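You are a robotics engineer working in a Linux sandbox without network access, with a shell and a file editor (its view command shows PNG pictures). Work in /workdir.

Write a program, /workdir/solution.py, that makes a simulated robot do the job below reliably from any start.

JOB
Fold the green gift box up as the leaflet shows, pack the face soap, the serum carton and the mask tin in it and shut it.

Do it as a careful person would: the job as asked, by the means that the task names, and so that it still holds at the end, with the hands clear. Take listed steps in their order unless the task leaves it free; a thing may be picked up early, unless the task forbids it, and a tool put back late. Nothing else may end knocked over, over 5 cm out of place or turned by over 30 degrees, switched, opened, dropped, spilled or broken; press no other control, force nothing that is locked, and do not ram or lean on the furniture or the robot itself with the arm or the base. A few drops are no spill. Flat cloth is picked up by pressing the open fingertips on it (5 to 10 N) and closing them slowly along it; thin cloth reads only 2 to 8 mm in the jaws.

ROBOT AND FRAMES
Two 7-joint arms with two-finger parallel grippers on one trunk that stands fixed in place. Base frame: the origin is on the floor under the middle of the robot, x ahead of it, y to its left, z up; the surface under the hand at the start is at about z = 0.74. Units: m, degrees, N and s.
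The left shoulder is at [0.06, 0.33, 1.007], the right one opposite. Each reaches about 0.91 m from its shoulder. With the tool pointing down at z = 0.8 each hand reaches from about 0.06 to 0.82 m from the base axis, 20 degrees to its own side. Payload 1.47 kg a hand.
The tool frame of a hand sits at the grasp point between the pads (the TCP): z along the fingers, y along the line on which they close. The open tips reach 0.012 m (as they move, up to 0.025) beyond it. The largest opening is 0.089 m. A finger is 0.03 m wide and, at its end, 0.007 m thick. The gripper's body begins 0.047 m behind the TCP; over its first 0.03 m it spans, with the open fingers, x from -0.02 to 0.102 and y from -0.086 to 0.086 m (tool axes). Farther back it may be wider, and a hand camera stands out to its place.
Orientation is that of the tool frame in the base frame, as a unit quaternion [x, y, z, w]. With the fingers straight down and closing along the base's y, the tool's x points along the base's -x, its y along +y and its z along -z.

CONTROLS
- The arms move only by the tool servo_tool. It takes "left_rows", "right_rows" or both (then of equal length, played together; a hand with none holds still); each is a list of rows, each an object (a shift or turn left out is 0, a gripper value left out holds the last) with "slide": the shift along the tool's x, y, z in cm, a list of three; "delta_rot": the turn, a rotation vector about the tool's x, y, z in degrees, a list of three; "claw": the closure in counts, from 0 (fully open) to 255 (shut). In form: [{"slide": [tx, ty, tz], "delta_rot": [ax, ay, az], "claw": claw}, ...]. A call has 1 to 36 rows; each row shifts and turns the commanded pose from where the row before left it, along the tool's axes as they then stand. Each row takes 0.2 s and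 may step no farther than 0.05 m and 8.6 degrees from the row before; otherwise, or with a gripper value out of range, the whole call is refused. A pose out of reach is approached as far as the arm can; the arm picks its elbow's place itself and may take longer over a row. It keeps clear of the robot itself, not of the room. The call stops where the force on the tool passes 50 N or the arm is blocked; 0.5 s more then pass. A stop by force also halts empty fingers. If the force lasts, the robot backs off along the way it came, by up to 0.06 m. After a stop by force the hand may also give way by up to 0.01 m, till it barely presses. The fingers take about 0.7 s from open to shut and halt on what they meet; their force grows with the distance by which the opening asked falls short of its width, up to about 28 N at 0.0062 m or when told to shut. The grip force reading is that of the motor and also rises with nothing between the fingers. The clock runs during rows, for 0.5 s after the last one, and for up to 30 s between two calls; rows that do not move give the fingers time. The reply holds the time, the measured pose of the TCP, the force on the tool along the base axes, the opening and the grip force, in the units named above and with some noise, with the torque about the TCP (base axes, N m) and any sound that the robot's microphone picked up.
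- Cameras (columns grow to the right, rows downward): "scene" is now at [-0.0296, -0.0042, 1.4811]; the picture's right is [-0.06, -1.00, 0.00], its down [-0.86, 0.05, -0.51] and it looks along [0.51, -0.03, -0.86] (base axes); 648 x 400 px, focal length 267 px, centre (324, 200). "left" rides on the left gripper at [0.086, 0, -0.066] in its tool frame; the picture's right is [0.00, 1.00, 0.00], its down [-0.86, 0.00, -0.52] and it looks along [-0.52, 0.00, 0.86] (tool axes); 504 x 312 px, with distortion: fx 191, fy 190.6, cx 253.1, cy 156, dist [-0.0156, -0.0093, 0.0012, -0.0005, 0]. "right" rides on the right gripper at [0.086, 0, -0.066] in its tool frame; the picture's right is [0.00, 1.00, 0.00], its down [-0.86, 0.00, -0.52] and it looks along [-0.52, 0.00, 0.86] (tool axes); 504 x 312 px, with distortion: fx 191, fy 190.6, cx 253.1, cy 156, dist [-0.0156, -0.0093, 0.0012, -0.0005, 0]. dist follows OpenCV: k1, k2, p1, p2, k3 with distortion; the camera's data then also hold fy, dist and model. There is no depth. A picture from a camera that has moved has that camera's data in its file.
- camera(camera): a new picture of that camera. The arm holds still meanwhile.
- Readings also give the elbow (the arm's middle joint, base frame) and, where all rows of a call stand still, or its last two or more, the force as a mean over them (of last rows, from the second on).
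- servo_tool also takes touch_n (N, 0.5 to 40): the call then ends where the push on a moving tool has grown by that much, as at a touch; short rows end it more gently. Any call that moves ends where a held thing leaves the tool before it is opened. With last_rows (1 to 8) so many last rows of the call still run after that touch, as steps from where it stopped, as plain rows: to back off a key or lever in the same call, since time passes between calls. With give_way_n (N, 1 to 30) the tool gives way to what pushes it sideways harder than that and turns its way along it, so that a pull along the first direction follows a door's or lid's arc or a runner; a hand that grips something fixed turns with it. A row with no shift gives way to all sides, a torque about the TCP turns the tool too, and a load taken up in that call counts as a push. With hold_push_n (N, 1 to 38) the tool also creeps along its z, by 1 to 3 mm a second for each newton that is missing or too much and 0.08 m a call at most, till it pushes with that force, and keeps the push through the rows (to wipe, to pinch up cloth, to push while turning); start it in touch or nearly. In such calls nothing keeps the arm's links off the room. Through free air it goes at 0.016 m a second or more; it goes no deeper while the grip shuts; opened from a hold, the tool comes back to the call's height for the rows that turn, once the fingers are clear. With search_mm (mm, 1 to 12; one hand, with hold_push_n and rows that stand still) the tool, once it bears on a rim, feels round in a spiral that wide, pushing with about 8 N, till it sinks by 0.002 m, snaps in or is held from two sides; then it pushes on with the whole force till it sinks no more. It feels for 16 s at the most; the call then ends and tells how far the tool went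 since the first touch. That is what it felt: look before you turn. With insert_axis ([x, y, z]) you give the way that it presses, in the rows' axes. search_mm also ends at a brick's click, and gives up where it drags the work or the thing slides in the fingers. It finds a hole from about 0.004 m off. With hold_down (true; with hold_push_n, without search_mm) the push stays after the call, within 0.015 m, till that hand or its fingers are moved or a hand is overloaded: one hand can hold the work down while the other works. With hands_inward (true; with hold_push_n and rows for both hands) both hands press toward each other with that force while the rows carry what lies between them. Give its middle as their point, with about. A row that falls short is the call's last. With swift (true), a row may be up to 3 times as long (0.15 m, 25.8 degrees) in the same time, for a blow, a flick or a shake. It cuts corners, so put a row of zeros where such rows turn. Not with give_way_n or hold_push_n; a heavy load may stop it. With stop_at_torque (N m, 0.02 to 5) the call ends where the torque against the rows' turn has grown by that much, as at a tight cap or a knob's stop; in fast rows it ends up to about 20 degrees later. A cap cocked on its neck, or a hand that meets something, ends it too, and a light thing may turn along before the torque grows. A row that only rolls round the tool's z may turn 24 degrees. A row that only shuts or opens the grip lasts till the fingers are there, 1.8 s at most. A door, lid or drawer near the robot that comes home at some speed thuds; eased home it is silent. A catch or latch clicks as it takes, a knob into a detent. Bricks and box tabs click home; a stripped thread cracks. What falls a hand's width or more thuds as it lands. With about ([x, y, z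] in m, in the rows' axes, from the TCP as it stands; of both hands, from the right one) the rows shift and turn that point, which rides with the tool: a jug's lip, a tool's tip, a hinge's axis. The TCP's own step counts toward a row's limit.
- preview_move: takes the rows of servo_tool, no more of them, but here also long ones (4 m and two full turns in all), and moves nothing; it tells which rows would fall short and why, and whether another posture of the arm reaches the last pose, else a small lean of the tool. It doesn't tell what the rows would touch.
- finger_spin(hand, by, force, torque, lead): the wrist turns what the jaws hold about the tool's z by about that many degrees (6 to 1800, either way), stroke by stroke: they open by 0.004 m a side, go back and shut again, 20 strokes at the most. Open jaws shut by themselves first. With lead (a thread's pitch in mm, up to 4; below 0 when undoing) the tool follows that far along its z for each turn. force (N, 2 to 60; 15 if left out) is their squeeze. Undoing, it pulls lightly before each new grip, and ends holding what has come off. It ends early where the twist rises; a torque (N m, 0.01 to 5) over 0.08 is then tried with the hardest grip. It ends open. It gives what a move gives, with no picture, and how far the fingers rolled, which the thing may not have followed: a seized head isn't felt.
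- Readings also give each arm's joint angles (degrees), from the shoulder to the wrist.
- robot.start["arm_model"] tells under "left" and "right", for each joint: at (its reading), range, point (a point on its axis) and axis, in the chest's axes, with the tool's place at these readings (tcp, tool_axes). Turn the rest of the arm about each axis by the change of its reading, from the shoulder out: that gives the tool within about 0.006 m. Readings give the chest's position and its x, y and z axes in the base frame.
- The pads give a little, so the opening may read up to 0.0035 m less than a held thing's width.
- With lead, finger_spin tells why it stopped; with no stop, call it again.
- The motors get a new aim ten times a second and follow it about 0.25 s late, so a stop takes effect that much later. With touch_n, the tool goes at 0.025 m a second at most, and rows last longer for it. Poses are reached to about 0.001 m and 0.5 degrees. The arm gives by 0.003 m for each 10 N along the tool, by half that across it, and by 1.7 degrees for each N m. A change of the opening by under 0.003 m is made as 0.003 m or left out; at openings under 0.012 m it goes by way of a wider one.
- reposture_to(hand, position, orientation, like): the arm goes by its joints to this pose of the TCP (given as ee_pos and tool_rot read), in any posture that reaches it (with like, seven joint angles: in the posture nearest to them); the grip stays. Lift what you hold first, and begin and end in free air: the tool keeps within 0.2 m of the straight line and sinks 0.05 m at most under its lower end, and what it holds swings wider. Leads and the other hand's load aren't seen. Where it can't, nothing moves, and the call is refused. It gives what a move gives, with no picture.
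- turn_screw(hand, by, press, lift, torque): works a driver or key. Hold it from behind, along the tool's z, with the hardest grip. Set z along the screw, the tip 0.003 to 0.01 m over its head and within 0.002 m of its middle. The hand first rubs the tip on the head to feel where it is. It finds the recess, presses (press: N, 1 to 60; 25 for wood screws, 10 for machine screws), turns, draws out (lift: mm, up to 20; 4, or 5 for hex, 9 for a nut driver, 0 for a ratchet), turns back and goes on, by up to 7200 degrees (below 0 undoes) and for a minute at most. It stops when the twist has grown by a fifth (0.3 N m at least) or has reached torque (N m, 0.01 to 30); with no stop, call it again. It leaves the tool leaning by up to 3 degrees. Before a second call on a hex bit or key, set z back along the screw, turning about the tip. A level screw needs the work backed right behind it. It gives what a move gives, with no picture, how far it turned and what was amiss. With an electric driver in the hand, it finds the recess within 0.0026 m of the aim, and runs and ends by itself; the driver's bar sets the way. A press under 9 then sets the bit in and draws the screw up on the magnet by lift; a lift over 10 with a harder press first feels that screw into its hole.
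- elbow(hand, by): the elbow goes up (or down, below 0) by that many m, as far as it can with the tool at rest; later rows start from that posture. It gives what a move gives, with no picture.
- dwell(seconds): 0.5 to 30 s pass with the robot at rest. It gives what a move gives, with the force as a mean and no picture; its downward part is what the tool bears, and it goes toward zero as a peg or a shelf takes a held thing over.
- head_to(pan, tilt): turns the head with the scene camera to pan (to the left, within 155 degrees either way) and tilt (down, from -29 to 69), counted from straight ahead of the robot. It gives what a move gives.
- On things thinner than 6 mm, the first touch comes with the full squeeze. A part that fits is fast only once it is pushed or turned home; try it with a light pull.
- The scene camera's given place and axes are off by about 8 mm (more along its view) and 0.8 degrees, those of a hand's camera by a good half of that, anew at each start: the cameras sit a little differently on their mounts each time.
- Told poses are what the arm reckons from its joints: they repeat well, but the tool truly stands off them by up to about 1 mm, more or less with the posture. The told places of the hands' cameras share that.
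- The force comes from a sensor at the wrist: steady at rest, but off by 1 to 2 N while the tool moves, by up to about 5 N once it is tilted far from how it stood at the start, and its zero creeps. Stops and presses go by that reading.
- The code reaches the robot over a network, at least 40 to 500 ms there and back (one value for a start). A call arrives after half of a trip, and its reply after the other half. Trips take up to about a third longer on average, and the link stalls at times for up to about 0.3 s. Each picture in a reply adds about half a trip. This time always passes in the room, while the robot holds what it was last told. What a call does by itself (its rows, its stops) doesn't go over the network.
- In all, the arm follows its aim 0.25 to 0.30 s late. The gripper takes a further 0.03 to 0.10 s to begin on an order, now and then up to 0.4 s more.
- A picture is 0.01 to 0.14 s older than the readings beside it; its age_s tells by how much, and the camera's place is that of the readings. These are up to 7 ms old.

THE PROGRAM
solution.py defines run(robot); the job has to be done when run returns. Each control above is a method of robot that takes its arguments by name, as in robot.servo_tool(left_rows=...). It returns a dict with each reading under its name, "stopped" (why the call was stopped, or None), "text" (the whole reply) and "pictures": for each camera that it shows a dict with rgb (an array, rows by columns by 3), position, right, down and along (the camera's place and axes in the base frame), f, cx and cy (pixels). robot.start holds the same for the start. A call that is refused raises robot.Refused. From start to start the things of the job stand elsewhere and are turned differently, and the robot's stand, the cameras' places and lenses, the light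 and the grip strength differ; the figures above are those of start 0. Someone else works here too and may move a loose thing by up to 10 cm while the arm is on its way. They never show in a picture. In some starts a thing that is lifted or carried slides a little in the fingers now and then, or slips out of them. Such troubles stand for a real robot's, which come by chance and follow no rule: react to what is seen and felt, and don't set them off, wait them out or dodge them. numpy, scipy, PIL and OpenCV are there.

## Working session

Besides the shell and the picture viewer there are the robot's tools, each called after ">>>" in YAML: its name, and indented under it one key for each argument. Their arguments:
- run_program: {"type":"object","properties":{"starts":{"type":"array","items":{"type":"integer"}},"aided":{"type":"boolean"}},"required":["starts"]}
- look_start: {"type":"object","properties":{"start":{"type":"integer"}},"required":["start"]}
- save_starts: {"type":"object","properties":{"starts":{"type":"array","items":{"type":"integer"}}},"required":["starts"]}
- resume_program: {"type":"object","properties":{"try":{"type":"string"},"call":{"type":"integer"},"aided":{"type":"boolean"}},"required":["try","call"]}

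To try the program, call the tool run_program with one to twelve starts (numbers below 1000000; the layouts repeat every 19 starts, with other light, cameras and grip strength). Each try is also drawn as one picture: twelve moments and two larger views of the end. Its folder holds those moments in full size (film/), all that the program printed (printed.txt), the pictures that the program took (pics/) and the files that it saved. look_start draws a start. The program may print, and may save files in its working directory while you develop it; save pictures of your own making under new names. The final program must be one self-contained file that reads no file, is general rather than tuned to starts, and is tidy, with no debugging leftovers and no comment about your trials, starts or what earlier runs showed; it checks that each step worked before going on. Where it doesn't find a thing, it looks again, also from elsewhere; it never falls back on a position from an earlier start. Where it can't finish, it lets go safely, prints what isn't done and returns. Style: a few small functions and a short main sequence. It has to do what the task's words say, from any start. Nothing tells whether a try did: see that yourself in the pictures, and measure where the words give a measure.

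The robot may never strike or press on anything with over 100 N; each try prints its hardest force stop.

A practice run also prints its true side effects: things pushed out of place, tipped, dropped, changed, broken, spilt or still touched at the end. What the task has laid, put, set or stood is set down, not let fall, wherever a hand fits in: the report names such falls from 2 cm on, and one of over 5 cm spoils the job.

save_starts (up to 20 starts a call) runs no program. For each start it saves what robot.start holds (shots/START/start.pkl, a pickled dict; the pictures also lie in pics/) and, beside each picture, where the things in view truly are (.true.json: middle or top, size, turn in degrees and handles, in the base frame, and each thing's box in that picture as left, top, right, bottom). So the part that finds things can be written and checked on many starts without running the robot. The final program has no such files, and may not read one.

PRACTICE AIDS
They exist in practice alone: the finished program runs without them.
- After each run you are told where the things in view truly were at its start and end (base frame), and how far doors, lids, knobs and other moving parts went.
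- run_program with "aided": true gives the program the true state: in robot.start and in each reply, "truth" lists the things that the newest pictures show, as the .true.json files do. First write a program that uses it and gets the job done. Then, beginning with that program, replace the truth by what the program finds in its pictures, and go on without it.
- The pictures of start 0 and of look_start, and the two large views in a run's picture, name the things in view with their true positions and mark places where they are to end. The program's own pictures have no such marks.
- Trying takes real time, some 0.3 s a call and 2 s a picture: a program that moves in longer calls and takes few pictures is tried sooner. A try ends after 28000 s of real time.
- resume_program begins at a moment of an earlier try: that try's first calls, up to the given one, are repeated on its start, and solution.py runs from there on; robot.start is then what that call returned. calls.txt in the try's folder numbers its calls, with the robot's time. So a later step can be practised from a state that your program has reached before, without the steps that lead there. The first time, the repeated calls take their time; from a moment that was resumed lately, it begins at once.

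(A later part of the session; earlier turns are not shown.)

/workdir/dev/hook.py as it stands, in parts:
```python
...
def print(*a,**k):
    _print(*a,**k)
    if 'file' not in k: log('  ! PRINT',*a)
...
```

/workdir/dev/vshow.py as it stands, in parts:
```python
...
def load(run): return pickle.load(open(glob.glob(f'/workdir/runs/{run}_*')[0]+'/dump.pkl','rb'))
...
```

```bash
cd /workdir/dev; cat hook.py mk2.sh sum.sh sh3.sh sh2.sh last.sh fn.py meas.py; ls ..; ls ../runs 2>/dev/null | tail -8
```

```text
# ------------------------------------------------ DEV HOOK
import pickle, time, json, sys
WATCH=globals().get('WATCH',('wall',))
DRY=globals().get('DRY',False)
np.set_printoptions(suppress=True,linewidth=200)
LOG=open('log.txt','w'); G={'n':0,'T':{},'step':''}; DUMP=[]
def log(*a): print(*[np.round(x,1) if isinstance(x,(np.ndarray,float)) else x for x in a],file=LOG); LOG.flush()
KEYS=('time','left_','right_','chest','head','left joints','right joints','stops so far')
SHORT={'left side':'near side','right side':'far side','left back ear':'near back ear','right back ear':'far back ear','left front ear':'near front ear','right front ear':'far front ear','left lid wing':'near wing','right lid wing':'far wing','lid flap':'tuck'}
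def tnote(r):
    T={}
    for t in r.get('truth',[]) or []:
        n=t['name'].replace('green gift box ',''); T[SHORT.get(n,n)]=t
    G['T'].update(T); return T
def tframe(T):
    g=T.get('green gift box')
    if not g: return None
    ax=[np.array(T[n]['axis'])*s for n,s in (('back wall',1),('front wall',-1),('lid',1)) if n in T and 'axis' in T[n]]
    yaw=np.degrees(np.arctan2(*np.mean(ax,0)[1::-1])) if ax else g['yaw']
    return Frame(*np.array(g['centre'][:2])*1000,740,np.clip(yaw,g['yaw']-.5,g['yaw']+.5))
def tfolds(T): return {k:t['now'] for k,t in T.items() if 'now' in t}
class Spy:
    def __init__(s,r): s.r=r; s.start=r.start; s.Refused=r.Refused; tnote(r.start)
    def __getattr__(s,k):
        def f(**kw):
            r=getattr(s.r,k)(**kw); G['n']+=1; T=tnote(r)
            if k=='camera':
                G['now']=T
                if kw['camera']!='scene' and sys._getframe(2).f_code.co_name not in ('survey','locate','<listcomp>'): log('  v',G['n'],(lambda t:t and np.array([*t.origin[:2],t.yaw]))(tframe(T)),{k:round(v) for k,v in tfolds(T).items() if any(w in k for w in WATCH)})
                if not DRY: DUMP.append(dict(n=G['n'],step=G['step'],cam=kw['camera'],pic={a:(cv2.imencode('.png',b)[1] if a=='rgb' else b) for a,b in r['pictures'][kw['camera']].items()},T=T,folds=dict(G['work'].folds),frame=(*G['work'].arms.frame.origin,G['work'].arms.frame.yaw),mount=G['work'].mounts[kw['camera']].copy(),
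                    hands={h:(r.get(h+'_ee_pos'),r.get(h+'_tool_rot'),r.get(h+'_width')) for h in SIDE}))
            extra=' | '.join(l for l in r['text'].split('\n') if l and not l.startswith(KEYS))
            if extra and k not in ('camera',) and extra!='taken' and 'held thing left' not in extra and 'as was asked' not in extra or 'heard' in extra: log('  !',G['n'],extra[:150])
            G['last']=(k,kw)
            return r
        return f
_note=Arms.note
def note(s,r,*a):
    _note(s,r,*a); k,kw=G['last']
    for h in SIDE:
        F=s.force(h); e=(s.measured(h)[0]-s.command[h][0])@s.frame.axes
        if h+'_rows' in kw or kw.get('hand')==h: log('   m',G['n'],h[0].upper(),s.where(h)[:3],'e',e,'F',F,'w',s.width(h),'q',*[int(a) for a in r[h+'_joint angles']])
        if np.linalg.norm(F)<2 and np.linalg.norm(e)>6: log('  ! off',G['n'],h,e)
Arms.note=note
_locate=Workplace.locate
def locate(s):
    if DRY:
        s.robot.camera(camera='scene'); return 0
    known=s.arms.frame
    try: moved=_locate(s)
    except Setback:
        if not TRUTH: raise
        log('  ! locate failed'); moved=0
    t=tframe(G['now']); f=s.arms.frame
    F=tfolds(G['now']); ch={k:round(v) for k,v in F.items() if abs(v-G.setdefault('F',{}).get(k,0))>1.5}; G['F'].update({k:F[k] for k in ch})
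    if t:
        log('  c',G['n'],'true',np.array([*t.origin[:2],t.yaw]),'err',np.array([*(f.origin-t.origin)[:2],f.yaw-t.yaw]),ch or '')
        if TRUTH: s.arms.frame=t; moved=np.linalg.norm(t.origin-known.origin)+2*abs(t.yaw-known.yaw)
    else: log('  c',G['n'],np.array([*f.origin,f.yaw]),ch or '')
    return moved
Workplace.locate=locate
_fg=find_good
def find_good(v,fr,good,*a):
    r=_fg(v,fr,good,*a); t=G['now'].get(good.name); tf=tframe(G['now'])
    tr=None if t is None else np.array([*fr.from_base(np.array(t['centre'])*1000),(t['yaw']-fr.yaw)%180-90,t.get('tilt',0)])
    log('  g',G['n'],good.name[:5],None if r is None else np.array([*r[0],r[1]]),'true',tr); return r
_attempt=attempt
def attempt(work,name,*a,**k):
    G['step']=name; log('STEP',name,G['n']); _attempt(work,name,*a,**k)
_print=print
def print(*a,**k):
    _print(*a,**k)
    if 'file' not in k: log('  ! PRINT',*a)
_init=Workplace.__init__
def init(s,r): _init(s,r); G['work']=s
Workplace.__init__=init
_steps=steps
def NOMINAL(st):
    n=st[0].replace('folding the ','')
    if n in PANELS: return {n:95 if 'wing' in n else 53 if n=='tuck' else 89}
    return {'raising the front wall':{'front wall':46,'wall top':40,'inner wall':20},'locking the front wall':{'front wall':90,'wall top':90,'inner wall':90},'raising the back wall':{'back wall':25}}.get(n,{})
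_view=Workplace.view
if DRY: Workplace.view=lambda s,c:None
def steps():
    w=G['work']; on=not FROM
    if FROM:
        w.robot.camera(camera='scene'); w.arms.frame=tframe(G['T']); [w.folds.update(NOMINAL(st)) for st in __import__('itertools').takewhile(lambda st:not st[0].startswith(FROM),_steps())]; w.folds.update(tfolds(G['T'])); w.arms.clicks=2*(w.folds.get('inner wall',0)>90)
        if MOUNTS: w.mounts.update({k:np.array((v+[0])[:7],float) for k,v in MOUNTS.items()})
        w.locate()
    for st in _steps():
        on=on or st[0].startswith(FROM)
        if TO and st[0].startswith(TO): return
        if on: yield st
        if on and st[1] is survey: log('MOUNTS',json.dumps({k:np.round(v,2).tolist() for k,v in w.mounts.items()}),'z',w.arms.frame.origin[2])
_run=run
def run(robot):
    try: _run(Spy(robot))
    finally:
        if not DRY: pickle.dump(DUMP,open('dump.pkl','wb'))
# sh mk2.sh "TRUTH=1;FROM='';TO=''"
cd /workdir/dev; cat p1_base.py p2_arms.py p3_sight.py p4_job.py > main.py; (cat main.py; echo "TRUTH=1;FROM=TO='';MOUNTS=None"; echo "$1"; cat hook.py) > ../solution.py
# sh sum.sh run... : one-screen summary of each run
for r in "$@"; do python3 - $r <<'PY'
import re,sys,glob,numpy as np
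for D in sorted(glob.glob(f'/workdir/runs/{sys.argv[1]}*')):
    st='';S={};order=[];F={};odd=[];n=0
    for l in open(D+'/log.txt'):
        if l.startswith('STEP'):
            st=''.join(w[0] for w in l.split()[1:-1] if w!='the'); order.append(st); S[st]=dict(e=0,F=0,n=int(l.split()[-1]),ch={})
        elif not st: continue
        elif l.startswith('  c') and 'err' in l:
            e=[float(x) for x in re.search(r'err \[([^]]*)\]',l)[1].split()]; S[st]['e']=max(S[st]['e'],np.hypot(*e[:2])); last=l
        elif l.startswith('   m'):
            f=[float(x) for x in re.search(r'F \[([^]]*)\]',l)[1].split()]; S[st]['F']=max(S[st]['F'],np.linalg.norm(f))
        elif l.startswith('  !') and 'force on the tool changed' not in l and 'fingers' not in l[:20]: odd.append(st+' '+' '.join(l.split()[1:])[:125])
        if '{' in l and l.startswith('  c'):
            for k,v in eval(l[l.index('{'):]).items(): F.setdefault(''.join(w[0] for w in k.split())+('g' if 'wing' in k else ''),[]).append(v)
    print(D[14:],' '.join(f"{k}@{S[k]['n']}"+(f":e{S[k]['e']:.0f}" if S[k]['e']>3.5 else '')+(f":F{S[k]['F']:.0f}" if S[k]['F']>42 else '') for k in order))
    print('  ',' '.join(k+'='+','.join(map(str,v)) for k,v in F.items())); [print('   !',o) for o in odd[:8]]
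    t=open(D+'/printed.txt').read()
    if 'Traceback' in t: print(t[-400:])
PY
done
sh /workdir/dev/sh2.sh "$2" "${1:-^STEP|^ !|^ m |^ v|^ c|^ g}" | grep -v ' taken$' | sed "s/ q .*//; s/'//g; s/ wall//g; s/back: -*0,* *//; s/ w 0.0//"
# sh sh2.sh [rundir] [grep pattern]: compact log
D=${1:-$(/workdir/dev/last.sh)}; sed 's/  */ /g; s/\[ /[/g; s/ \]/]/g; s/\. / /g; s/\.\]/]/g' $D/log.txt | grep -E "${2:-^STEP|^ !|^ c|^ g|MOUNTS}" | cut -c1-170; grep -A8 Traceback $D/printed.txt | tail -4
ls -d /workdir/runs/* | sort | tail -${1:-1}
import re
def fn(src,name):
    i=src.index('def '+name+'('); m=re.search(r'\n\n\n',src[i:]); return src[i:i+m.end()]
def put(name,text,path='/workdir/dev/p4_job.py'):
    s=open(path).read(); open(path,'w').write(s.replace(fn(s,name),text.strip('\n')+'\n\n\n' if text else ''))
def sub(a,b,path='/workdir/dev/p4_job.py',n=1):
    s=open(path).read(); assert s.count(a)>=1,a; assert n==0 or s.count(a)==n,(s.count(a),a); open(path,'w').write(s.replace(a,b))
from vshow import *
from itertools import groupby
np.set_printoptions(suppress=True,precision=1,linewidth=200)
def panel(st):
    n=st.replace('folding the ','')
    return n if n in PANELS else {'raising the front wall':'front wall','raising the back wall':'back wall','shutting the lid':'lid'}.get(st)
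RANGE={'ear':range(-60,131,3),'side':range(0,121,3),'wing':range(0,121,3),'tuck':range(0,100,3),'wall':range(0,91,3),'lid':range(0,100,3)}
for r in sys.argv[1:]:
    D=[d for d in pickle.load(open(f'/workdir/runs/{r}/dump.pkl','rb')) if d['cam']=='scene']; prev=None; out=[]
    for d in D: d['mount']=np.r_[d['mount'],0][:7]
    for st,ds in groupby(D,key=lambda d:d['step']):
        ds=list(ds); p=panel(st); last=ds[-1]
        if p:
            o=[]
            for d in (prev,last):
                if d is None: continue
                v=view(d); fr=fit_box([v],Frame(*d['frame']),last['folds'],(4,2,1.5))[0]
                tr=next((x['T'][p]['now'] for x in D[D.index(d) if 0 else [id(y) for y in D].index(id(d)):][:3] if p in x['T']),-99)
                o.append(f"{measure_fold(v,fr,last['folds'],p)}/{tr:.0f}")
            out.append(''.join(w[0] for w in p.split())+' '+'>'.join(o))
        prev=last
    print(r,' | '.join(out))
dev
pics
runs
shots
solution.py
start0
tmp
054_start0
055_start0
056_start10
056_start14
056_start2
057_start10
057_start14
057_start17
```

```bash
cd /workdir/dev; sh sum.sh 057; sh sh3.sh '' /workdir/runs/057_start10 | awk '/STEP folding the tuck/,/STEP raising the back/' | cut -c1-200
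```

```text
057_start10 fb@0 sb@33 fns@80 ffs@105 fnbe@129 ffbe@147 fnfe@165 fffe@183 rfw@200 lfw@219 bbtt@246 fnw@255 ffw@283 ft@308 rbw@363:e4 pmt@380 pfs@394 psc@418 sl@432
   nbe=-39,90 ns=92,88,89 nfe=-35,89 fbe=-37,88,90 fs=92,87,89 ffe=-38,89 iw=35,98,99 wt=26,82,80 fw=46,90 nwg=94 fwg=94 t=54,86 bw=31,88 l=94
   ! fb 2 right hand out of reach, approached as far as the arm can: row 14 (row 14: joint 7 at its end (1 is at the shoulder); short
   ! fb 3 right hand out of reach, approached as far as the arm can: row 1 (row 1: joint 7 at its end (1 is at the shoulder); short b
   ! fb 4 right hand out of reach, approached as far as the arm can: row 1 (row 1: joint 7 at its end (1 is at the shoulder); short b
   ! fb 5 right hand out of reach, approached as far as the arm can: row 1 (row 1: joint 7 at its end (1 is at the shoulder); short b
   ! fb 6 right hand out of reach, approached as far as the arm can: row 1 (row 1: joint 7 at its end (1 is at the shoulder); short b
   ! fb 7 right hand out of reach, approached as far as the arm can: row 1 (row 1: joint 7 at its end (1 is at the shoulder); short b
   ! fb 8 right hand out of reach, approached as far as the arm can: row 1 (row 1: joint 7 at its end (1 is at the shoulder); short b
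   ! fb 9 right hand out of reach, approached as far as the arm can: row 1 (row 1: joint 7 at its end (1 is at the shoulder); short b
057_start14 fb@0 sb@26 fns@66 ffs@92 fnbe@117 ffbe@136 fnfe@155 fffe@172 rfw@189 lfw@210 bbtt@239 fnw@248 ffw@274 ft@299 rbw@325 pmt@342 pfs@356 psc@370 sl@384
   nbe=-40,88,90 ns=92,88,89 nfe=-37,87 fbe=-36,89 fs=92,87,89 ffe=-39,89 iw=59,98,99 fw=45,90 wt=5,82,80 nwg=94 fwg=94 t=54,86 bw=30,88 l=94
   ! lfw 231 heard: click, click
057_start17 fb@0 sb@26 fns@42 ffs@68 fnbe@93 ffbe@113 fnfe@131 fffe@148 rfw@167 lfw@187 bbtt@216 fnw@225 ffw@251 ft@276 rbw@301 pmt@317 pfs@331 psc@355 sl@369
   nbe=-39,89 ns=92,88,90 nfe=-36,87,90 fbe=-37,89 fs=92,88,90 ffe=-40,90 iw=54,86,88,90 fw=45,90 wt=8,93,91 nwg=93 fwg=94 t=54,53,86 bw=31,88 l=94
   ! fnbe 103 left hand out of reach, approached as far as the arm can: row 9 (row 9: the arm would meet the robot's body; short by 0.0
   ! fnbe 104 left hand out of reach, approached as far as the arm can: row 1 (row 1: the arm would meet the robot's body; short by 0.0
   ! lfw 208 heard: click, click
   ! pfs PRINT packing the face soap: the face soap is not in the hand
STEP folding the tuck 308
 m 309 R [-25.2 204.9 99.7] e [-0.2 0 -0.3] F [0.5 -0.6 0.5]
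 c 310 true [435 25 2.3] err [-0.7 -2.2 -0.1] 
 m 311 R [-25.2 205.3 100] e [-0.3 0.3 0] F [0.2 0.2 0.5]
 m 312 R [-25.6 204.9 10.8] e [-0.6 -0.1 -0] F [0.2 0.3 0.4]
 m 313 R [-25.1 203.3 4] e [-0.1 2.2 7.9] F [-2.2 -1.8 12.2]
 m 314 R [-25.1 203.3 3.7] e [1.4 2.7 15.4] F [-4.3 -5.3 24]
 m 315 R [-25.1 203.3 3.6] e [4.3 3 18.9] F [-2.4 -6.9 28.1]
 m 316 R [-25.1 203.4 3.4] e [6 3.5 20.7] F [-0.4 -5.1 29.5]
 c 317 true [435 25 2.3] err [-0.3 -2 -0.1] 
 m 318 L [-0.4 370.3 100.3] e [-0.5 -0.2 0.3] F [1.1 0.5 0.5]
 m 319 L [-0.8 370 6.1] e [-0.8 -0.4 0.1] F [0.1 0.5 0.3]
 ! 320 stopped in row 3 (left hand): the force on the tool passed its limit at 50 N (the readings are from after the stop); the commanded pose is now the mea
 m 320 L [-0.3 369.9 2] e [0 0 0] F [-0.1 0.4 0.5]
 ! PRINT folding the tuck: stopped in row 3 (left hand): the force on the tool passed its limit at 50 N (the readings are from after the stop); the commanded pose is now 
 m 321 L [-15.8 468.2 220] e [0.8 0.2 -0.7] F [0.2 0.4 0.4]
 m 321 R [85.9 -255 209.8] e [0.5 1.4 -0.9] F [-0 -0.2 0.5]
 m 322 L [-17 468.1 220.8] e [-0.5 0.1 0.1] F [0.2 0.7 0.3]
 m 323 R [85.9 -256.4 210.6] e [0.4 -0 -0.1] F [-0 -0.2 0.4]
 m 324 R [-23.6 204.1 99.8] e [1.4 -0.9 -0.2] F [0.1 -0 0.7]
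 c 325 true [435 26 2.3] err [-0.5 -2.9 -0.1] 
 m 326 R [-24.9 205.1 99.6] e [0.2 0.1 -0.4] F [0 0.4 0.4]
 m 327 R [-24.6 205.4 11.2] e [0.4 0.3 0.4] F [0.2 -0 0.6]
 m 328 R [-24.6 203.3 4] e [0.3 2.2 7.8] F [-3.4 -2.7 12.4]
 m 329 R [-24.5 203.4 3.7] e [2.8 3 15.4] F [-2.9 -4.8 23.4]
 m 330 R [-24.4 203.5 3.7] e [4.9 3 19.2] F [-1.7 -5.7 27.1]
 m 331 R [-24.4 203.5 3.6] e [6.1 2.9 21.4] F [-2.4 -9.2 32.3]
 c 332 true [435 26 2.3] err [0.2 -2.6 -0.1] 
 m 333 L [-0.7 371.3 101] e [-0.7 0.7 0.9] F [0 0.4 0.5]
 m 334 L [-0.5 370.4 6.6] e [-0.5 -0.2 0.5] F [0.2 0.9 0.4]
 ! 335 stopped in row 3 (left hand): the force on the tool passed its limit at 50 N (the readings are from after the stop); the commanded pose is now the mea
 m 335 L [-0.9 370.2 2.1] e [0 0 0] F [0.3 0.8 0.6]
 ! PRINT folding the tuck: stopped in row 3 (left hand): the force on the tool passed its limit at 50 N (the readings are from after the stop); the commanded pose is now 
 m 336 L [-17.3 467.3 220.5] e [-0.2 -0.3 -0.2] F [0.2 0.5 0.5]
 m 336 R [84.3 -255.9 209.8] e [-0.6 1.1 -0.9] F [0.1 0.4 0.8]
 m 337 L [-17.4 467.3 220.5] e [-0.3 -0.3 -0.2] F [0.3 0.6 0.4]
 m 338 R [84.5 -257 210.9] e [-0.3 0 0.2] F [0.1 0.5 0.5]
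 m 339 R [-24.5 204.6 99] e [0.5 -0.4 -1] F [0.2 -0.1 0.3]
 c 340 true [435 26 2.3] err [0.2 -2.2 -0.1] 
 m 341 R [-24.6 204.6 99.3] e [0.3 -0.4 -0.7] F [0.1 0.5 0.3]
 m 342 R [-24.8 205.4 10.5] e [0.2 0.4 -0.3] F [0.1 -0.1 0.8]
 m 343 R [-24.6 203.5 4.2] e [0.3 2.4 8] F [-3.3 -0.8 12.3]
 m 344 R [-24.5 203.7 3.8] e [2.6 2.3 15.4] F [-3 -5.5 22.6]
 m 345 R [-24.5 203.6 3.7] e [4.6 2.7 19.5] F [-3.1 -8.1 29.8]
 m 346 R [-24.5 203.6 3.7] e [6.7 3.4 21.2] F [-0.8 -5.4 29.4]
 c 347 true [436 26 2.3] err [-0.3 -1.9 -0.1] 
 m 348 L [-0.9 370.1 100.1] e [-0.9 -0.3 0.1] F [0 0.6 0.7]
 m 349 L [-0.6 370.3 6.7] e [-0.6 -0.2 0.7] F [0.3 0.5 0.7]
 m 350 L [-0.1 370.2 1.7] e [-0.1 -0.2 2.2] F [-3.1 1.6 10]
 m 351 L [1.2 360.4 2.2] e [1.3 10.9 0.5] F [0.7 21.9 3.4]
 m 352 L [1.1 351 29] e [1.1 6.5 1.5] F [-0.7 14.4 6.8]
 m 353 L [-0.4 363 2.2] e [-0.4 -0.3 -0.3] F [0.3 0.9 0.1]
 m 354 L [-0.4 344.2 26.8] e [-0.4 1.6 0.2] F [1.3 3.5 -0.4]
 m 355 L [-0.2 317.9 33.8] e [-0.2 1.1 -0] F [-0.4 4.1 0]
 m 356 L [-0.3 312.1 33.7] e [-0.3 1.4 0.1] F [0 3.8 0.1]
 m 358 L [-0.7 324.4 92.6] e [-0.8 -0.9 0.4] F [0.5 0.3 0.5]
 v 359 [435 25 1.7] {lid: 0, tuck: 54}
 m 360 L [-17 466.8 220.8] e [0.4 -0.1 0.1] F [0 0.6 0.4]
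 m 360 R [85.1 -258.4 210.5] e [0.8 -0.8 -0.2] F [0.2 -0 0.8]
 m 361 L [-17.1 466.7 220.8] e [0.3 -0.1 0.1] F [0.2 0.6 0.3]
 m 362 R [84 -258 210.6] e [-0.3 -0.4 -0.1] F [0 0.3 0.7]
 c 363 true [435 25 1.7] err [0.5 -2.1 0.4] {tuck: 54}
STEP raising the back 363
```

```bash
cd /workdir/dev; sh sh3.sh '' /workdir/runs/057_start10 | awk '/STEP squaring/,/STEP folding the near side/' | cut -c1-150; grep -i -E "hardest|force stop" -r /workdir/runs/057_start10/*.txt | head
```

```text
STEP squaring the blank 33
 m 34 L [-6.5 235.5 95.7] e [-0.4 0.4 -0.3] F [0.1 0 0.4]
 m 34 R [10.4 -5.5 96.3] e [0.2 0.3 0] F [-0.3 0.4 0]
 c 35 true [450 153 33.2] err [-0.7 -1.3 -0.1] 
 m 36 L [-6.7 235 12.3] e [-0.6 -0 0.3] F [0.5 0 0.5]
 m 36 R [10 -6.1 12] e [-0.2 -0.4 -0.3] F [0.2 0.8 0]
 ! 37 stopped in row 18 (left hand): the force on the tool passed its limit at 50 N (the readings are from after the stop); the commanded pose is now 
 m 37 L [79.6 199 5.3] e [0 0 0] F [0.5 0.2 3]
 m 37 R [-32.3 20.2 5.5] e [0 0 0] F [-0.5 0.3 1]
 ! PRINT squaring the blank: stopped in row 18 (left hand): the force on the tool passed its limit at 50 N (the readings are from after the stop); the
 m 38 L [143.1 309.4 219.9] e [-0.4 -0.9 -0.8] F [0.4 0.1 0.5]
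 m 38 R [-140.1 -364 210.6] e [1 -0.3 -0.1] F [-0.1 0.8 -0.2]
 m 39 L [143.3 310.3 221] e [-0.3 0 0.3] F [0.3 0.1 0.2]
 m 40 R [-141 -363.5 210.5] e [0 0.2 -0.2] F [-0 0.9 0.1]
 m 41 L [-4.5 234.2 96.1] e [-0.3 0.3 0.1] F [0.2 0.3 0.5]
 m 41 R [12.7 -7.6 96] e [0.8 -0.6 -0.3] F [0.7 0.9 0]
 c 42 true [450 153 29.4] err [-0.5 -0.9 -0.2] 
 m 43 L [-4.6 234.1 11.7] e [-0.2 0.1 -0.3] F [0.2 0.3 0.5]
 m 43 R [12 -6.7 11.8] e [0.2 0.1 -0.5] F [-0.2 0.9 0.4]
 m 44 L [148 170.3 3.5] e [-1.9 -0.8 5.4] F [-4.8 2.5 9.7] w 0.8
 m 44 R [-37.9 24.2 4.7] e [3.3 -0 6.4] F [1.7 -0.2 9.3]
 m 45 L [149.8 170 89.2] e [-0.2 -1.1 1.2] F [0.3 0.2 0.3]
 m 45 R [-40.7 23.3 88] e [0.8 -1 -0.3] F [-0 0.8 -0.1]
 c 46 true [448 154 22.2] err [-1.3 -1.1 -0.1] 
 m 47 L [9.9 226.1 98.2] e [-0 -1.1 1.3] F [0.2 0.2 0.1]
 m 47 R [12.8 -4.6 95.1] e [0.5 -0.9 -0.6] F [0 0.6 0.1]
 c 48 true [448 154 22.2] err [-1.3 -1.2 -0.1] 
 m 49 L [9.8 226.1 13.8] e [-0 -1.1 0.8] F [0.4 0.5 0.6]
 m 49 R [12.4 -4.4 11.3] e [0.1 -0.7 -0.4] F [-0.4 0.5 0.1]
 m 50 L [98.5 193 5] e [-1.9 -1.3 6] F [-6 3.5 12.3] w 0.4
 m 50 R [-37.9 12.9 4.1] e [4.3 -0.3 6.3] F [2.5 0.1 7.7]
 m 51 L [100.4 194.1 91] e [-0.1 -0.3 2.1] F [0.2 0.6 0]
 m 51 R [-41.8 12.5 88.4] e [0.8 -0.6 0.7] F [-0.1 0.6 0]
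 c 52 true [441 154 14.5] err [-0.8 -1.5 0.1] 
 m 53 L [17.5 223.4 99.5] e [-0.8 -0.9 2.1] F [-0.1 0.7 0.4]
 m 53 R [10.5 -2 94.9] e [0.6 -0.4 -0.3] F [-0.2 1 -0.3]
 c 54 true [441 154 14.5] err [-0.7 -1.6 0.2] 
 m 55 L [17.1 223 15] e [-1.1 -1.3 1.6] F [0.1 0.4 0.3]
 m 55 R [10.5 -1.7 11] e [0.6 -0.1 -0.2] F [-0.1 0.5 0.3]
 m 56 L [69.5 203.3 5.4] e [-2 -1.6 6] F [-6.1 2 11.5] w 0.4
 m 56 R [-28.3 5.1 3.5] e [6.2 -0.5 6.3] F [3.6 -0.1 8.4]
 m 57 L [70.8 203.8 90.7] e [-0.8 -1.2 1.3] F [-0.1 0.3 0.5]
 m 57 R [-33.7 5 87.9] e [1.2 -0.5 0.7] F [-0.4 1 0]
 c 58 true [435 152 10.4] err [-0.5 -1.1 -0.2] 
 m 59 L [21.2 221.2 99] e [-1.1 -1.2 1.3] F [-0 0.5 0.3]
 m 59 R [8.7 -1.1 95.4] e [1 -0 0.4] F [-0.8 0.6 0.2]
 c 60 true [435 152 10.4] err [-0.4 -1 -0.2] 
 m 61 L [21.7 220.8 15.4] e [-0.6 -1.7 1.6] F [0.1 0.8 0.2]
 m 61 R [8.1 -1.6 11.2] e [0.4 -0.5 0.2] F [-0.6 0.8 0.3]
 m 62 L [56 210.2 5.7] e [-1 -0.9 6] F [-5.8 3.3 11.9] w 0.4
 m 62 R [-21 2.9 3.4] e [5.6 -0.7 6.4] F [3.8 0.2 7.4]
 m 63 L [56.1 209.3 91.4] e [-0.9 -1.9 1.7] F [-0.2 0.1 0.5]
 m 63 R [-26.4 2.8 87.2] e [0.7 -0.7 0.2] F [-0.3 0.4 0.3]
 c 64 true [430 152 6.9] err [-1 -1.4 -0.4] 
 m 65 L [25.6 219.8 99.8] e [-0.1 -1.9 1.9] F [-0 0.5 0.3]
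 m 65 R [6.3 -0.6 95] e [0.8 -0.2 0.3] F [-0.4 0.3 0.3]
 c 66 true [430 152 6.9] err [-1 -1.3 -0.4] 
 m 67 L [25.2 219.8 15.2] e [-0.4 -1.8 1.3] F [0.4 0.4 0.4]
 m 67 R [5.9 -1.4 11.2] e [0.2 -1 0.5] F [-0 0.7 0.1]
 m 68 L [44.3 213.4 6.3] e [-0.9 -1.3 6.4] F [-5.6 3.3 11.6]
 m 68 R [-12.5 1.4 3.3] e [6.7 -0.2 6.5] F [3.8 0.6 8.4]
 m 69 L [44.3 213.5 92] e [-1 -1.1 2.1] F [0.1 0.8 0.5]
 m 69 R [-19.2 -0.1 87] e [0.4 -1.4 0.3] F [-0.3 0.8 0.4]
 c 70 true [428 151 5.1] err [-0.9 -1 -0.2] 
 m 71 L [26.9 219.7 99.4] e [-0.4 -1.1 1.3] F [-0 0.7 0.5]
 m 71 R [4.5 -1.1 95.3] e [-0.2 -0.7 0.7] F [-0.6 0.8 0.3]
 c 72 true [428 151 5.1] err [-0.8 -0.9 -0.2] 
 m 73 L [26.9 219.5 15.3] e [-0.3 -1.3 1.2] F [0.4 0.6 0.3]
 m 73 R [5.5 -0.9 10.4] e [0.7 -0.4 -0.2] F [-0.6 0.9 -0.1]
 m 74 L [39 215.4 6.3] e [-0.8 -1.1 6.2] F [-5.5 4.1 11.3]
 m 74 R [-10.5 1.7 3.1] e [5.9 0.2 6.4] F [4.2 -0.6 8.3]
 m 75 L [39.5 214.8 92.5] e [-0.2 -1.7 2.4] F [0.4 0.9 0.3]
 m 75 R [-16.5 0.4 86.1] e [0.3 -1.1 -0.5] F [-0.2 0.8 -0.3]
 c 76 true [427 150 4] err [-1.1 -0.8 -0.3] 
 m 77 L [-3.8 340.6 222.2] e [0 -1 1.4] F [0.1 0.3 0.6]
 m 77 R [79.4 -385.3 211.5] e [-0 -0.2 0.8] F [-0.3 0.9 0.4]
 m 78 L [-3.8 341.6 220.8] e [0.1 -0.1 0.1] F [-0.2 0.4 0.5]
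 m 79 R [79.1 -385.2 211] e [-0.3 -0.2 0.3] F [-0.2 0.5 0.3]
 c 80 true [427 150 4] err [-0.9 -0.9 -0.3] 
STEP folding the near side 80
```

```bash
cd /workdir/dev; for r in 057_start10 057_start17; do sh sh3.sh '' /workdir/runs/$r | awk '/STEP packing the face/,/STEP packing the serum/' | grep -v " L " | cut -c1-150; done; ls /workdir/runs/057_start10
```

```text
STEP packing the face soap 394
 c 395 true [435 26 1.7] err [0.8 -2.5 -0.1] 
 g 395 face [-105.2 -269.8 7] true [-105.2 -264.6 14.7 6.4 0]
 m 396 R [-35.5 -269.7 99.8] e [-0.4 0 -0.2] F [-0.1 -0.5 0.4] w 67.6
 c 397 true [435 26 1.7] err [0.8 -2.6 -0.1] 
 g 397 face [-105.1 -269.8 6.9] true [-105.3 -264.6 14.7 6.4 0]
 m 398 R [-105.2 -270 71.6] e [-0.1 -0.3 -0.4] F [-0.1 -0.3 0.9] w 67.6
 m 399 R [-105 -269.9 8] e [0.1 -0.1 0] F [-0.2 -0.9 1.3] w 67.6
 m 400 R [-98.7 -247.2 72.6] e [0 0 0] F [-0.1 -0.8 0.3] w 8.4
 m 401 R [-35.2 -26.6 72.1] e [-0.1 -0.5 0.1] F [0.1 -0.3 0.5]
 ! PRINT packing the face soap: the face soap is not in the hand
 m 402 R [87.2 -256.1 210.8] e [0.2 -0.1 0.1] F [-0.1 -0.3 0.7]
 m 404 R [86.9 -255.8 210.7] e [-0.1 0.2 0] F [-0.1 -0.2 0.9]
 c 405 true [435 26 1.7] err [0.8 -2.5 -0.1] 
 g 405 face [-104.3 -273.6 4.1] true [-104.3 -268.7 14.7 2.4 0]
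 m 406 R [-35 -273.8 100.6] e [-0.6 -0.2 0.6] F [-0.3 -0.5 0.8] w 68.0
 c 407 true [435 26 1.7] err [0.8 -2.6 -0.1] 
 g 407 face [-104.3 -273.7 3.9] true [-104.2 -268.6 14.7 2.4 0]
 m 408 R [-104.6 -273.8 72.4] e [-0.4 -0.1 0.4] F [-0.2 -0.3 0.8] w 68.0
 m 409 R [-104.7 -274 8.5] e [-0.4 -0.3 0.5] F [-0.2 -0.2 0.6] w 68.0
 m 410 R [-35.1 -26.7 72.1] e [-0.2 -0.7 0.1] F [-0 -0.7 -0.2] w 46.0
 c 411 true [435 26 1.7] err [-0.2 -2.8 -0.4] 
 m 412 R [-35.1 -26.9 72.9] e [-0.1 -1 0.9] F [0.6 -0.3 0.2] w 46.0
 m 413 R [-34.8 -26.3 4.8] e [0 0 0] F [0.1 -0.2 1] w 46.0
 m 414 R [-35.1 -26.3 4.6] e [-0.3 0 -0.2] F [0.2 -0.2 0.9] w 58.0
 m 415 R [89.7 -255.6 210.7] e [0.4 -0.3 0] F [-0 -0.4 0.5] w 58.0
 m 417 R [89.5 -255.4 210.4] e [0.2 -0.2 -0.3] F [0.3 -0.6 0.5] w 58.0
 c 418 true [435 26 1.7] err [0.8 -2.6 -0.1] 
 g 418 face [-30.8 -20.9 1.4] true [-37.4 -19.4 13.7 -0.6 0]
STEP packing the serum carton 418
STEP packing the face soap 331
 c 332 true [360 82 0.6] err [1.7 -2.3 0.1] 
 g 332 face [-39.9 -219.8 21.2] true [-41.2 -218.3 14.2 20.3 0]
 m 333 R [29.9 -220.2 99.1] e [-0.2 -0.4 -0.9] F [0.7 -0 0.4] w 68.0
 c 334 true [360 82 0.6] err [1.7 -2.4 0.1] 
 g 334 face [-39.8 -219.7 21] true [-41.1 -218.2 14.2 20.4 0]
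 m 335 R [-39.8 -220 71.7] e [-0 -0.2 -0.3] F [0.3 0.1 0.2] w 68.0
 m 336 R [-40.5 -219.4 8.2] e [-0.6 0.4 0.2] F [0.9 0.1 0.4] w 68.0
 m 337 R [-39.2 -181.9 72.4] e [0 0 0] F [0.8 -0.2 0.4]
 m 338 R [-34.1 -26.5 71.5] e [0.8 -0.4 -0.5] F [1.1 0.1 0.6]
 ! PRINT packing the face soap: the face soap is not in the hand
 m 339 R [165.3 -312 210.2] e [0.5 -0.6 0] F [0.4 -0 -0.1]
 m 341 R [165 -311.7 210.1] e [0.2 -0.3 -0.1] F [0.4 -0.1 0.3]
 c 342 true [360 82 0.6] err [1.7 -2.3 0.1] 
 g 342 face [-35.9 -219.1 23.5] true [-37.2 -218.3 14.2 22.3 0]
 m 343 R [33.9 -219.3 99.5] e [-0.2 -0.2 -0.5] F [0.3 0.2 0.3] w 68.4
 c 344 true [360 82 0.6] err [1.7 -2.4 0.1] 
 g 344 face [-35.9 -219.2 22.2] true [-37.2 -218.2 14.2 22.4 0]
 m 345 R [-35.8 -220.2 72.1] e [0 -1 0.1] F [0.7 0.3 0.1] w 68.4
 m 346 R [-35.7 -219.3 8.3] e [0.2 -0.1 0.3] F [0.6 0.1 0.5] w 68.4
 m 347 R [-34 -26.8 71.6] e [1 -0.8 -0.4] F [0.7 -0.1 -0.4] w 46.0
 c 348 true [360 82 0.6] err [1.2 -2.5 -0.1] 
 m 349 R [-35 -26.3 72] e [0.1 -0.3 -0] F [0.7 -0.1 -0.8] w 46.0
 m 350 R [-35.1 -26.4 4.9] e [0 0 0] F [0.9 0.4 0.1] w 46.0
 m 351 R [-34.8 -26.6 5] e [0.3 -0.2 0.1] F [0.8 0.2 0.1] w 58.0
 m 352 R [166.2 -310.9 210.8] e [0.1 0.2 0.6] F [0.5 -0.2 0.3] w 58.0
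 m 354 R [165.8 -310.5 209.7] e [-0.3 0.6 -0.5] F [0.9 -0.2 0.1] w 58.0
 c 355 true [360 82 0.6] err [1.7 -2.3 0.1] 
 g 355 face [-28.7 -23.5 4.3] true [-36 -24.3 13.2 0.4 0]
STEP packing the serum carton 355
calls.txt
dump.pkl
film
film.png
log.txt
pics
printed.txt
solution.py
```

```bash
cd /workdir/dev; for r in 057_start14 057_start17 056_start2; do sh sh3.sh '' /workdir/runs/$r | awk '/STEP squaring/,/STEP folding the near side/' | grep -E "^ c|F \[.* [0-9]{2}(\.[0-9])?\]|F \[.* [5-9](\.[0-9])?\]" | uniq -f2 | cut -c1-110; echo; done; python3 -c "
import numpy as np
b=np.load('boxposes.npy'); print(np.round(b*[1000,1000,57.3]).astype(int).tolist())"
```

```text
 c 28 true [450 279 15.5] err [0 -0.1 -0.2] 
 m 30 L [69.7 211.7 5.9] e [0.1 1.2 6.5] F [-7.7 3.7 15.1]
 m 30 R [-34.4 12.8 4.9] e [5.4 0.1 7.5] F [3.6 -1.2 7.2]
 c 32 true [441 282 6.5] err [0 0.1 -0] 
 c 34 true [441 282 6.5] err [0 0.2 -0] 
 m 36 L [35.4 217.2 6.5] e [0.5 3.4 6.6] F [-4.9 4.2 12.8]
 m 36 R [-24.1 2 4.5] e [5 1.3 7.7] F [4.1 0.7 6.9]
 c 38 true [438 280 4.6] err [0 -0.3 0.1] 
 m 42 L [30.7 221 6.5] e [0.8 2.9 6.5] F [-6.4 3.7 14]
 m 42 R [-19.7 3.7 4.2] e [5 1 7.5] F [4.6 -0.3 7.9]
 c 44 true [437 279 4.5] err [0.1 0.6 -0.1] 
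 c 46 true [437 279 4.5] err [0.3 0.5 -0.1] 
 m 48 L [30.9 220.9 6.6] e [1.4 2.5 6.6] F [-3.5 3.4 12.6]
 m 48 R [-17.6 3.6 4.5] e [5.7 1 7.8] F [4.9 -0.2 8]
 c 50 true [436 279 4] err [-0.1 0.4 0.2] 
 c 52 true [436 279 4] err [0.2 0.4 0.2] 
 m 54 L [30.8 221.2 6.6] e [0.7 2.6 6.6] F [-5.3 3.2 11.8]
 m 54 R [-16 3.1 4.3] e [5.7 0.5 7.7] F [4.9 0.6 8.2]
 c 56 true [435 279 4] err [-0 0.2 -0.2] 
 c 58 true [435 279 4] err [0 0.3 -0.1] 
 m 60 L [31.2 220.9 6.7] e [1.4 2 6.7] F [-2.5 2.1 10.5]
 m 60 R [-13.9 3.2 4.5] e [6.6 0.5 7.9] F [5 -0.3 8]
 c 62 true [434 279 4] err [-0 0.1 -0.3] 
 c 66 true [434 279 4] err [0.2 0.1 -0.3] 

 c 28 true [413 263 -9.2] err [0.4 -0.5 0] 
 m 30 L [-68.1 170.8 7.1] e [4 2.5 6.6] F [4.9 2.2 11.1]
 m 30 R [-50.9 -52.1 2.8] e [2 2.5 5.9] F [1.4 -0.6 8.1]
 c 32 true [355 227 -5.1] err [0.7 -0.3 0.2] 
 c 34 true [355 227 -5.1] err [0.6 -0.3 0.2] 
 m 36 L [25.9 228.6 6.9] e [3 -0.2 6.5] F [3.8 -2.1 11.1]
 m 36 R [14.9 9.1 2.9] e [-4.4 2.6 6.3] F [-5.3 -0.8 9.2]
 c 38 true [361 233 -2.9] err [0.5 -0.5 0] 
 c 42 true [361 233 -2.9] err [0.7 -0.5 0.1] 

 c 28 true [565 212 6.3] err [0.4 0 -0.2] 
 m 30 L [-48.6 182.2 3.7] e [0.5 0.5 3.2] F [0.6 2 7]
 m 30 R [-80.4 -35.1 3.7] e [1.3 1.4 3.1] F [2.6 1 5.1]
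 c 32 true [520 176 5.7] err [-0.7 -0.4 -0.4] 
 c 34 true [520 176 5.7] err [-0.6 -0.3 -0.4] 
 m 36 L [15.6 226 3.6] e [-0.2 0 3.1] F [-4.2 -0.4 7.7]
 c 38 true [519 180 3.4] err [-0.9 -0.2 -0.6] 
 m 42 L [3.3 220.3 3.7] e [-0.6 -0.1 3.2] F [-4 0.4 6.6]
 c 44 true [519 180 2.9] err [-0.9 -0.5 -0.4] 
 c 46 true [519 180 2.9] err [-0.7 -0.4 -0.4] 
 m 48 L [1 220.7 3.7] e [-0.6 -0.2 3.2] F [-3.1 -0.6 6.5]
 c 50 true [519 180 2.5] err [-0.9 -0.1 -0.3] 
 c 52 true [519 180 2.5] err [-0.8 -0.3 -0.3] 
 m 54 L [0.9 220.1 3.6] e [0.5 -0.2 3.1] F [-3.3 0.6 6.4]
 c 56 true [519 180 2.3] err [-0.8 -0.2 -0.2] 
 c 58 true [519 180 2.3] err [-0.7 -0.3 -0.2] 
 m 60 L [0.4 220.4 3.7] e [0.4 -0 3.2] F [-1.3 0.5 5.1]
 c 62 true [519 180 2.3] err [-0.6 -0.1 -0.2] 
 c 66 true [519 180 2.3] err [-0.5 -0.2 -0.2] 

[[404, 169, 0], [462, 258, 13], [565, 212, 6], [439, 148, -9], [493, 227, 19], [388, 259, 0], [401, 88, 8], [513, 113, 0], [404, 211, 8], [507, 128, 4], [450, 153, 33], [396, 205, 9], [397, 253, -14], [399, 257, 20], [449, 279, 15], [461, 164, -19], [447, 110, 0], [413, 263, -9], [467, 277, -14]]
```

```bash
cd /workdir; ls shots | tr '\n' ' '; ls shots/0 shots/0/pics; python3 - <<'E'
import cv2,glob,numpy as np
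ims=[]
for s in (0,2,10,14,15,17,18,5,6):
    f=sorted(glob.glob(f'/workdir/shots/{s}/pics/*scene.png'))[0]
    im=cv2.imread(f); cv2.putText(im,str(s),(5,25),0,0.9,(0,0,255),2); ims.append(cv2.resize(im,(486,300),interpolation=cv2.INTER_AREA))
cv2.imwrite('/workdir/tmp/m.png',np.vstack([np.hstack(ims[i:i+3]) for i in (0,3,6)]))
E
```

```text
0 1 10 11 12 13 14 15 16 17 18 2 3 4 5 6 7 8 9 shots/0:
pics
start.pkl

shots/0/pics:
000_left.json
000_left.png
000_left.true.json
000_right.json
000_right.png
000_right.true.json
000_scene.json
000_scene.png
000_scene.true.json
```

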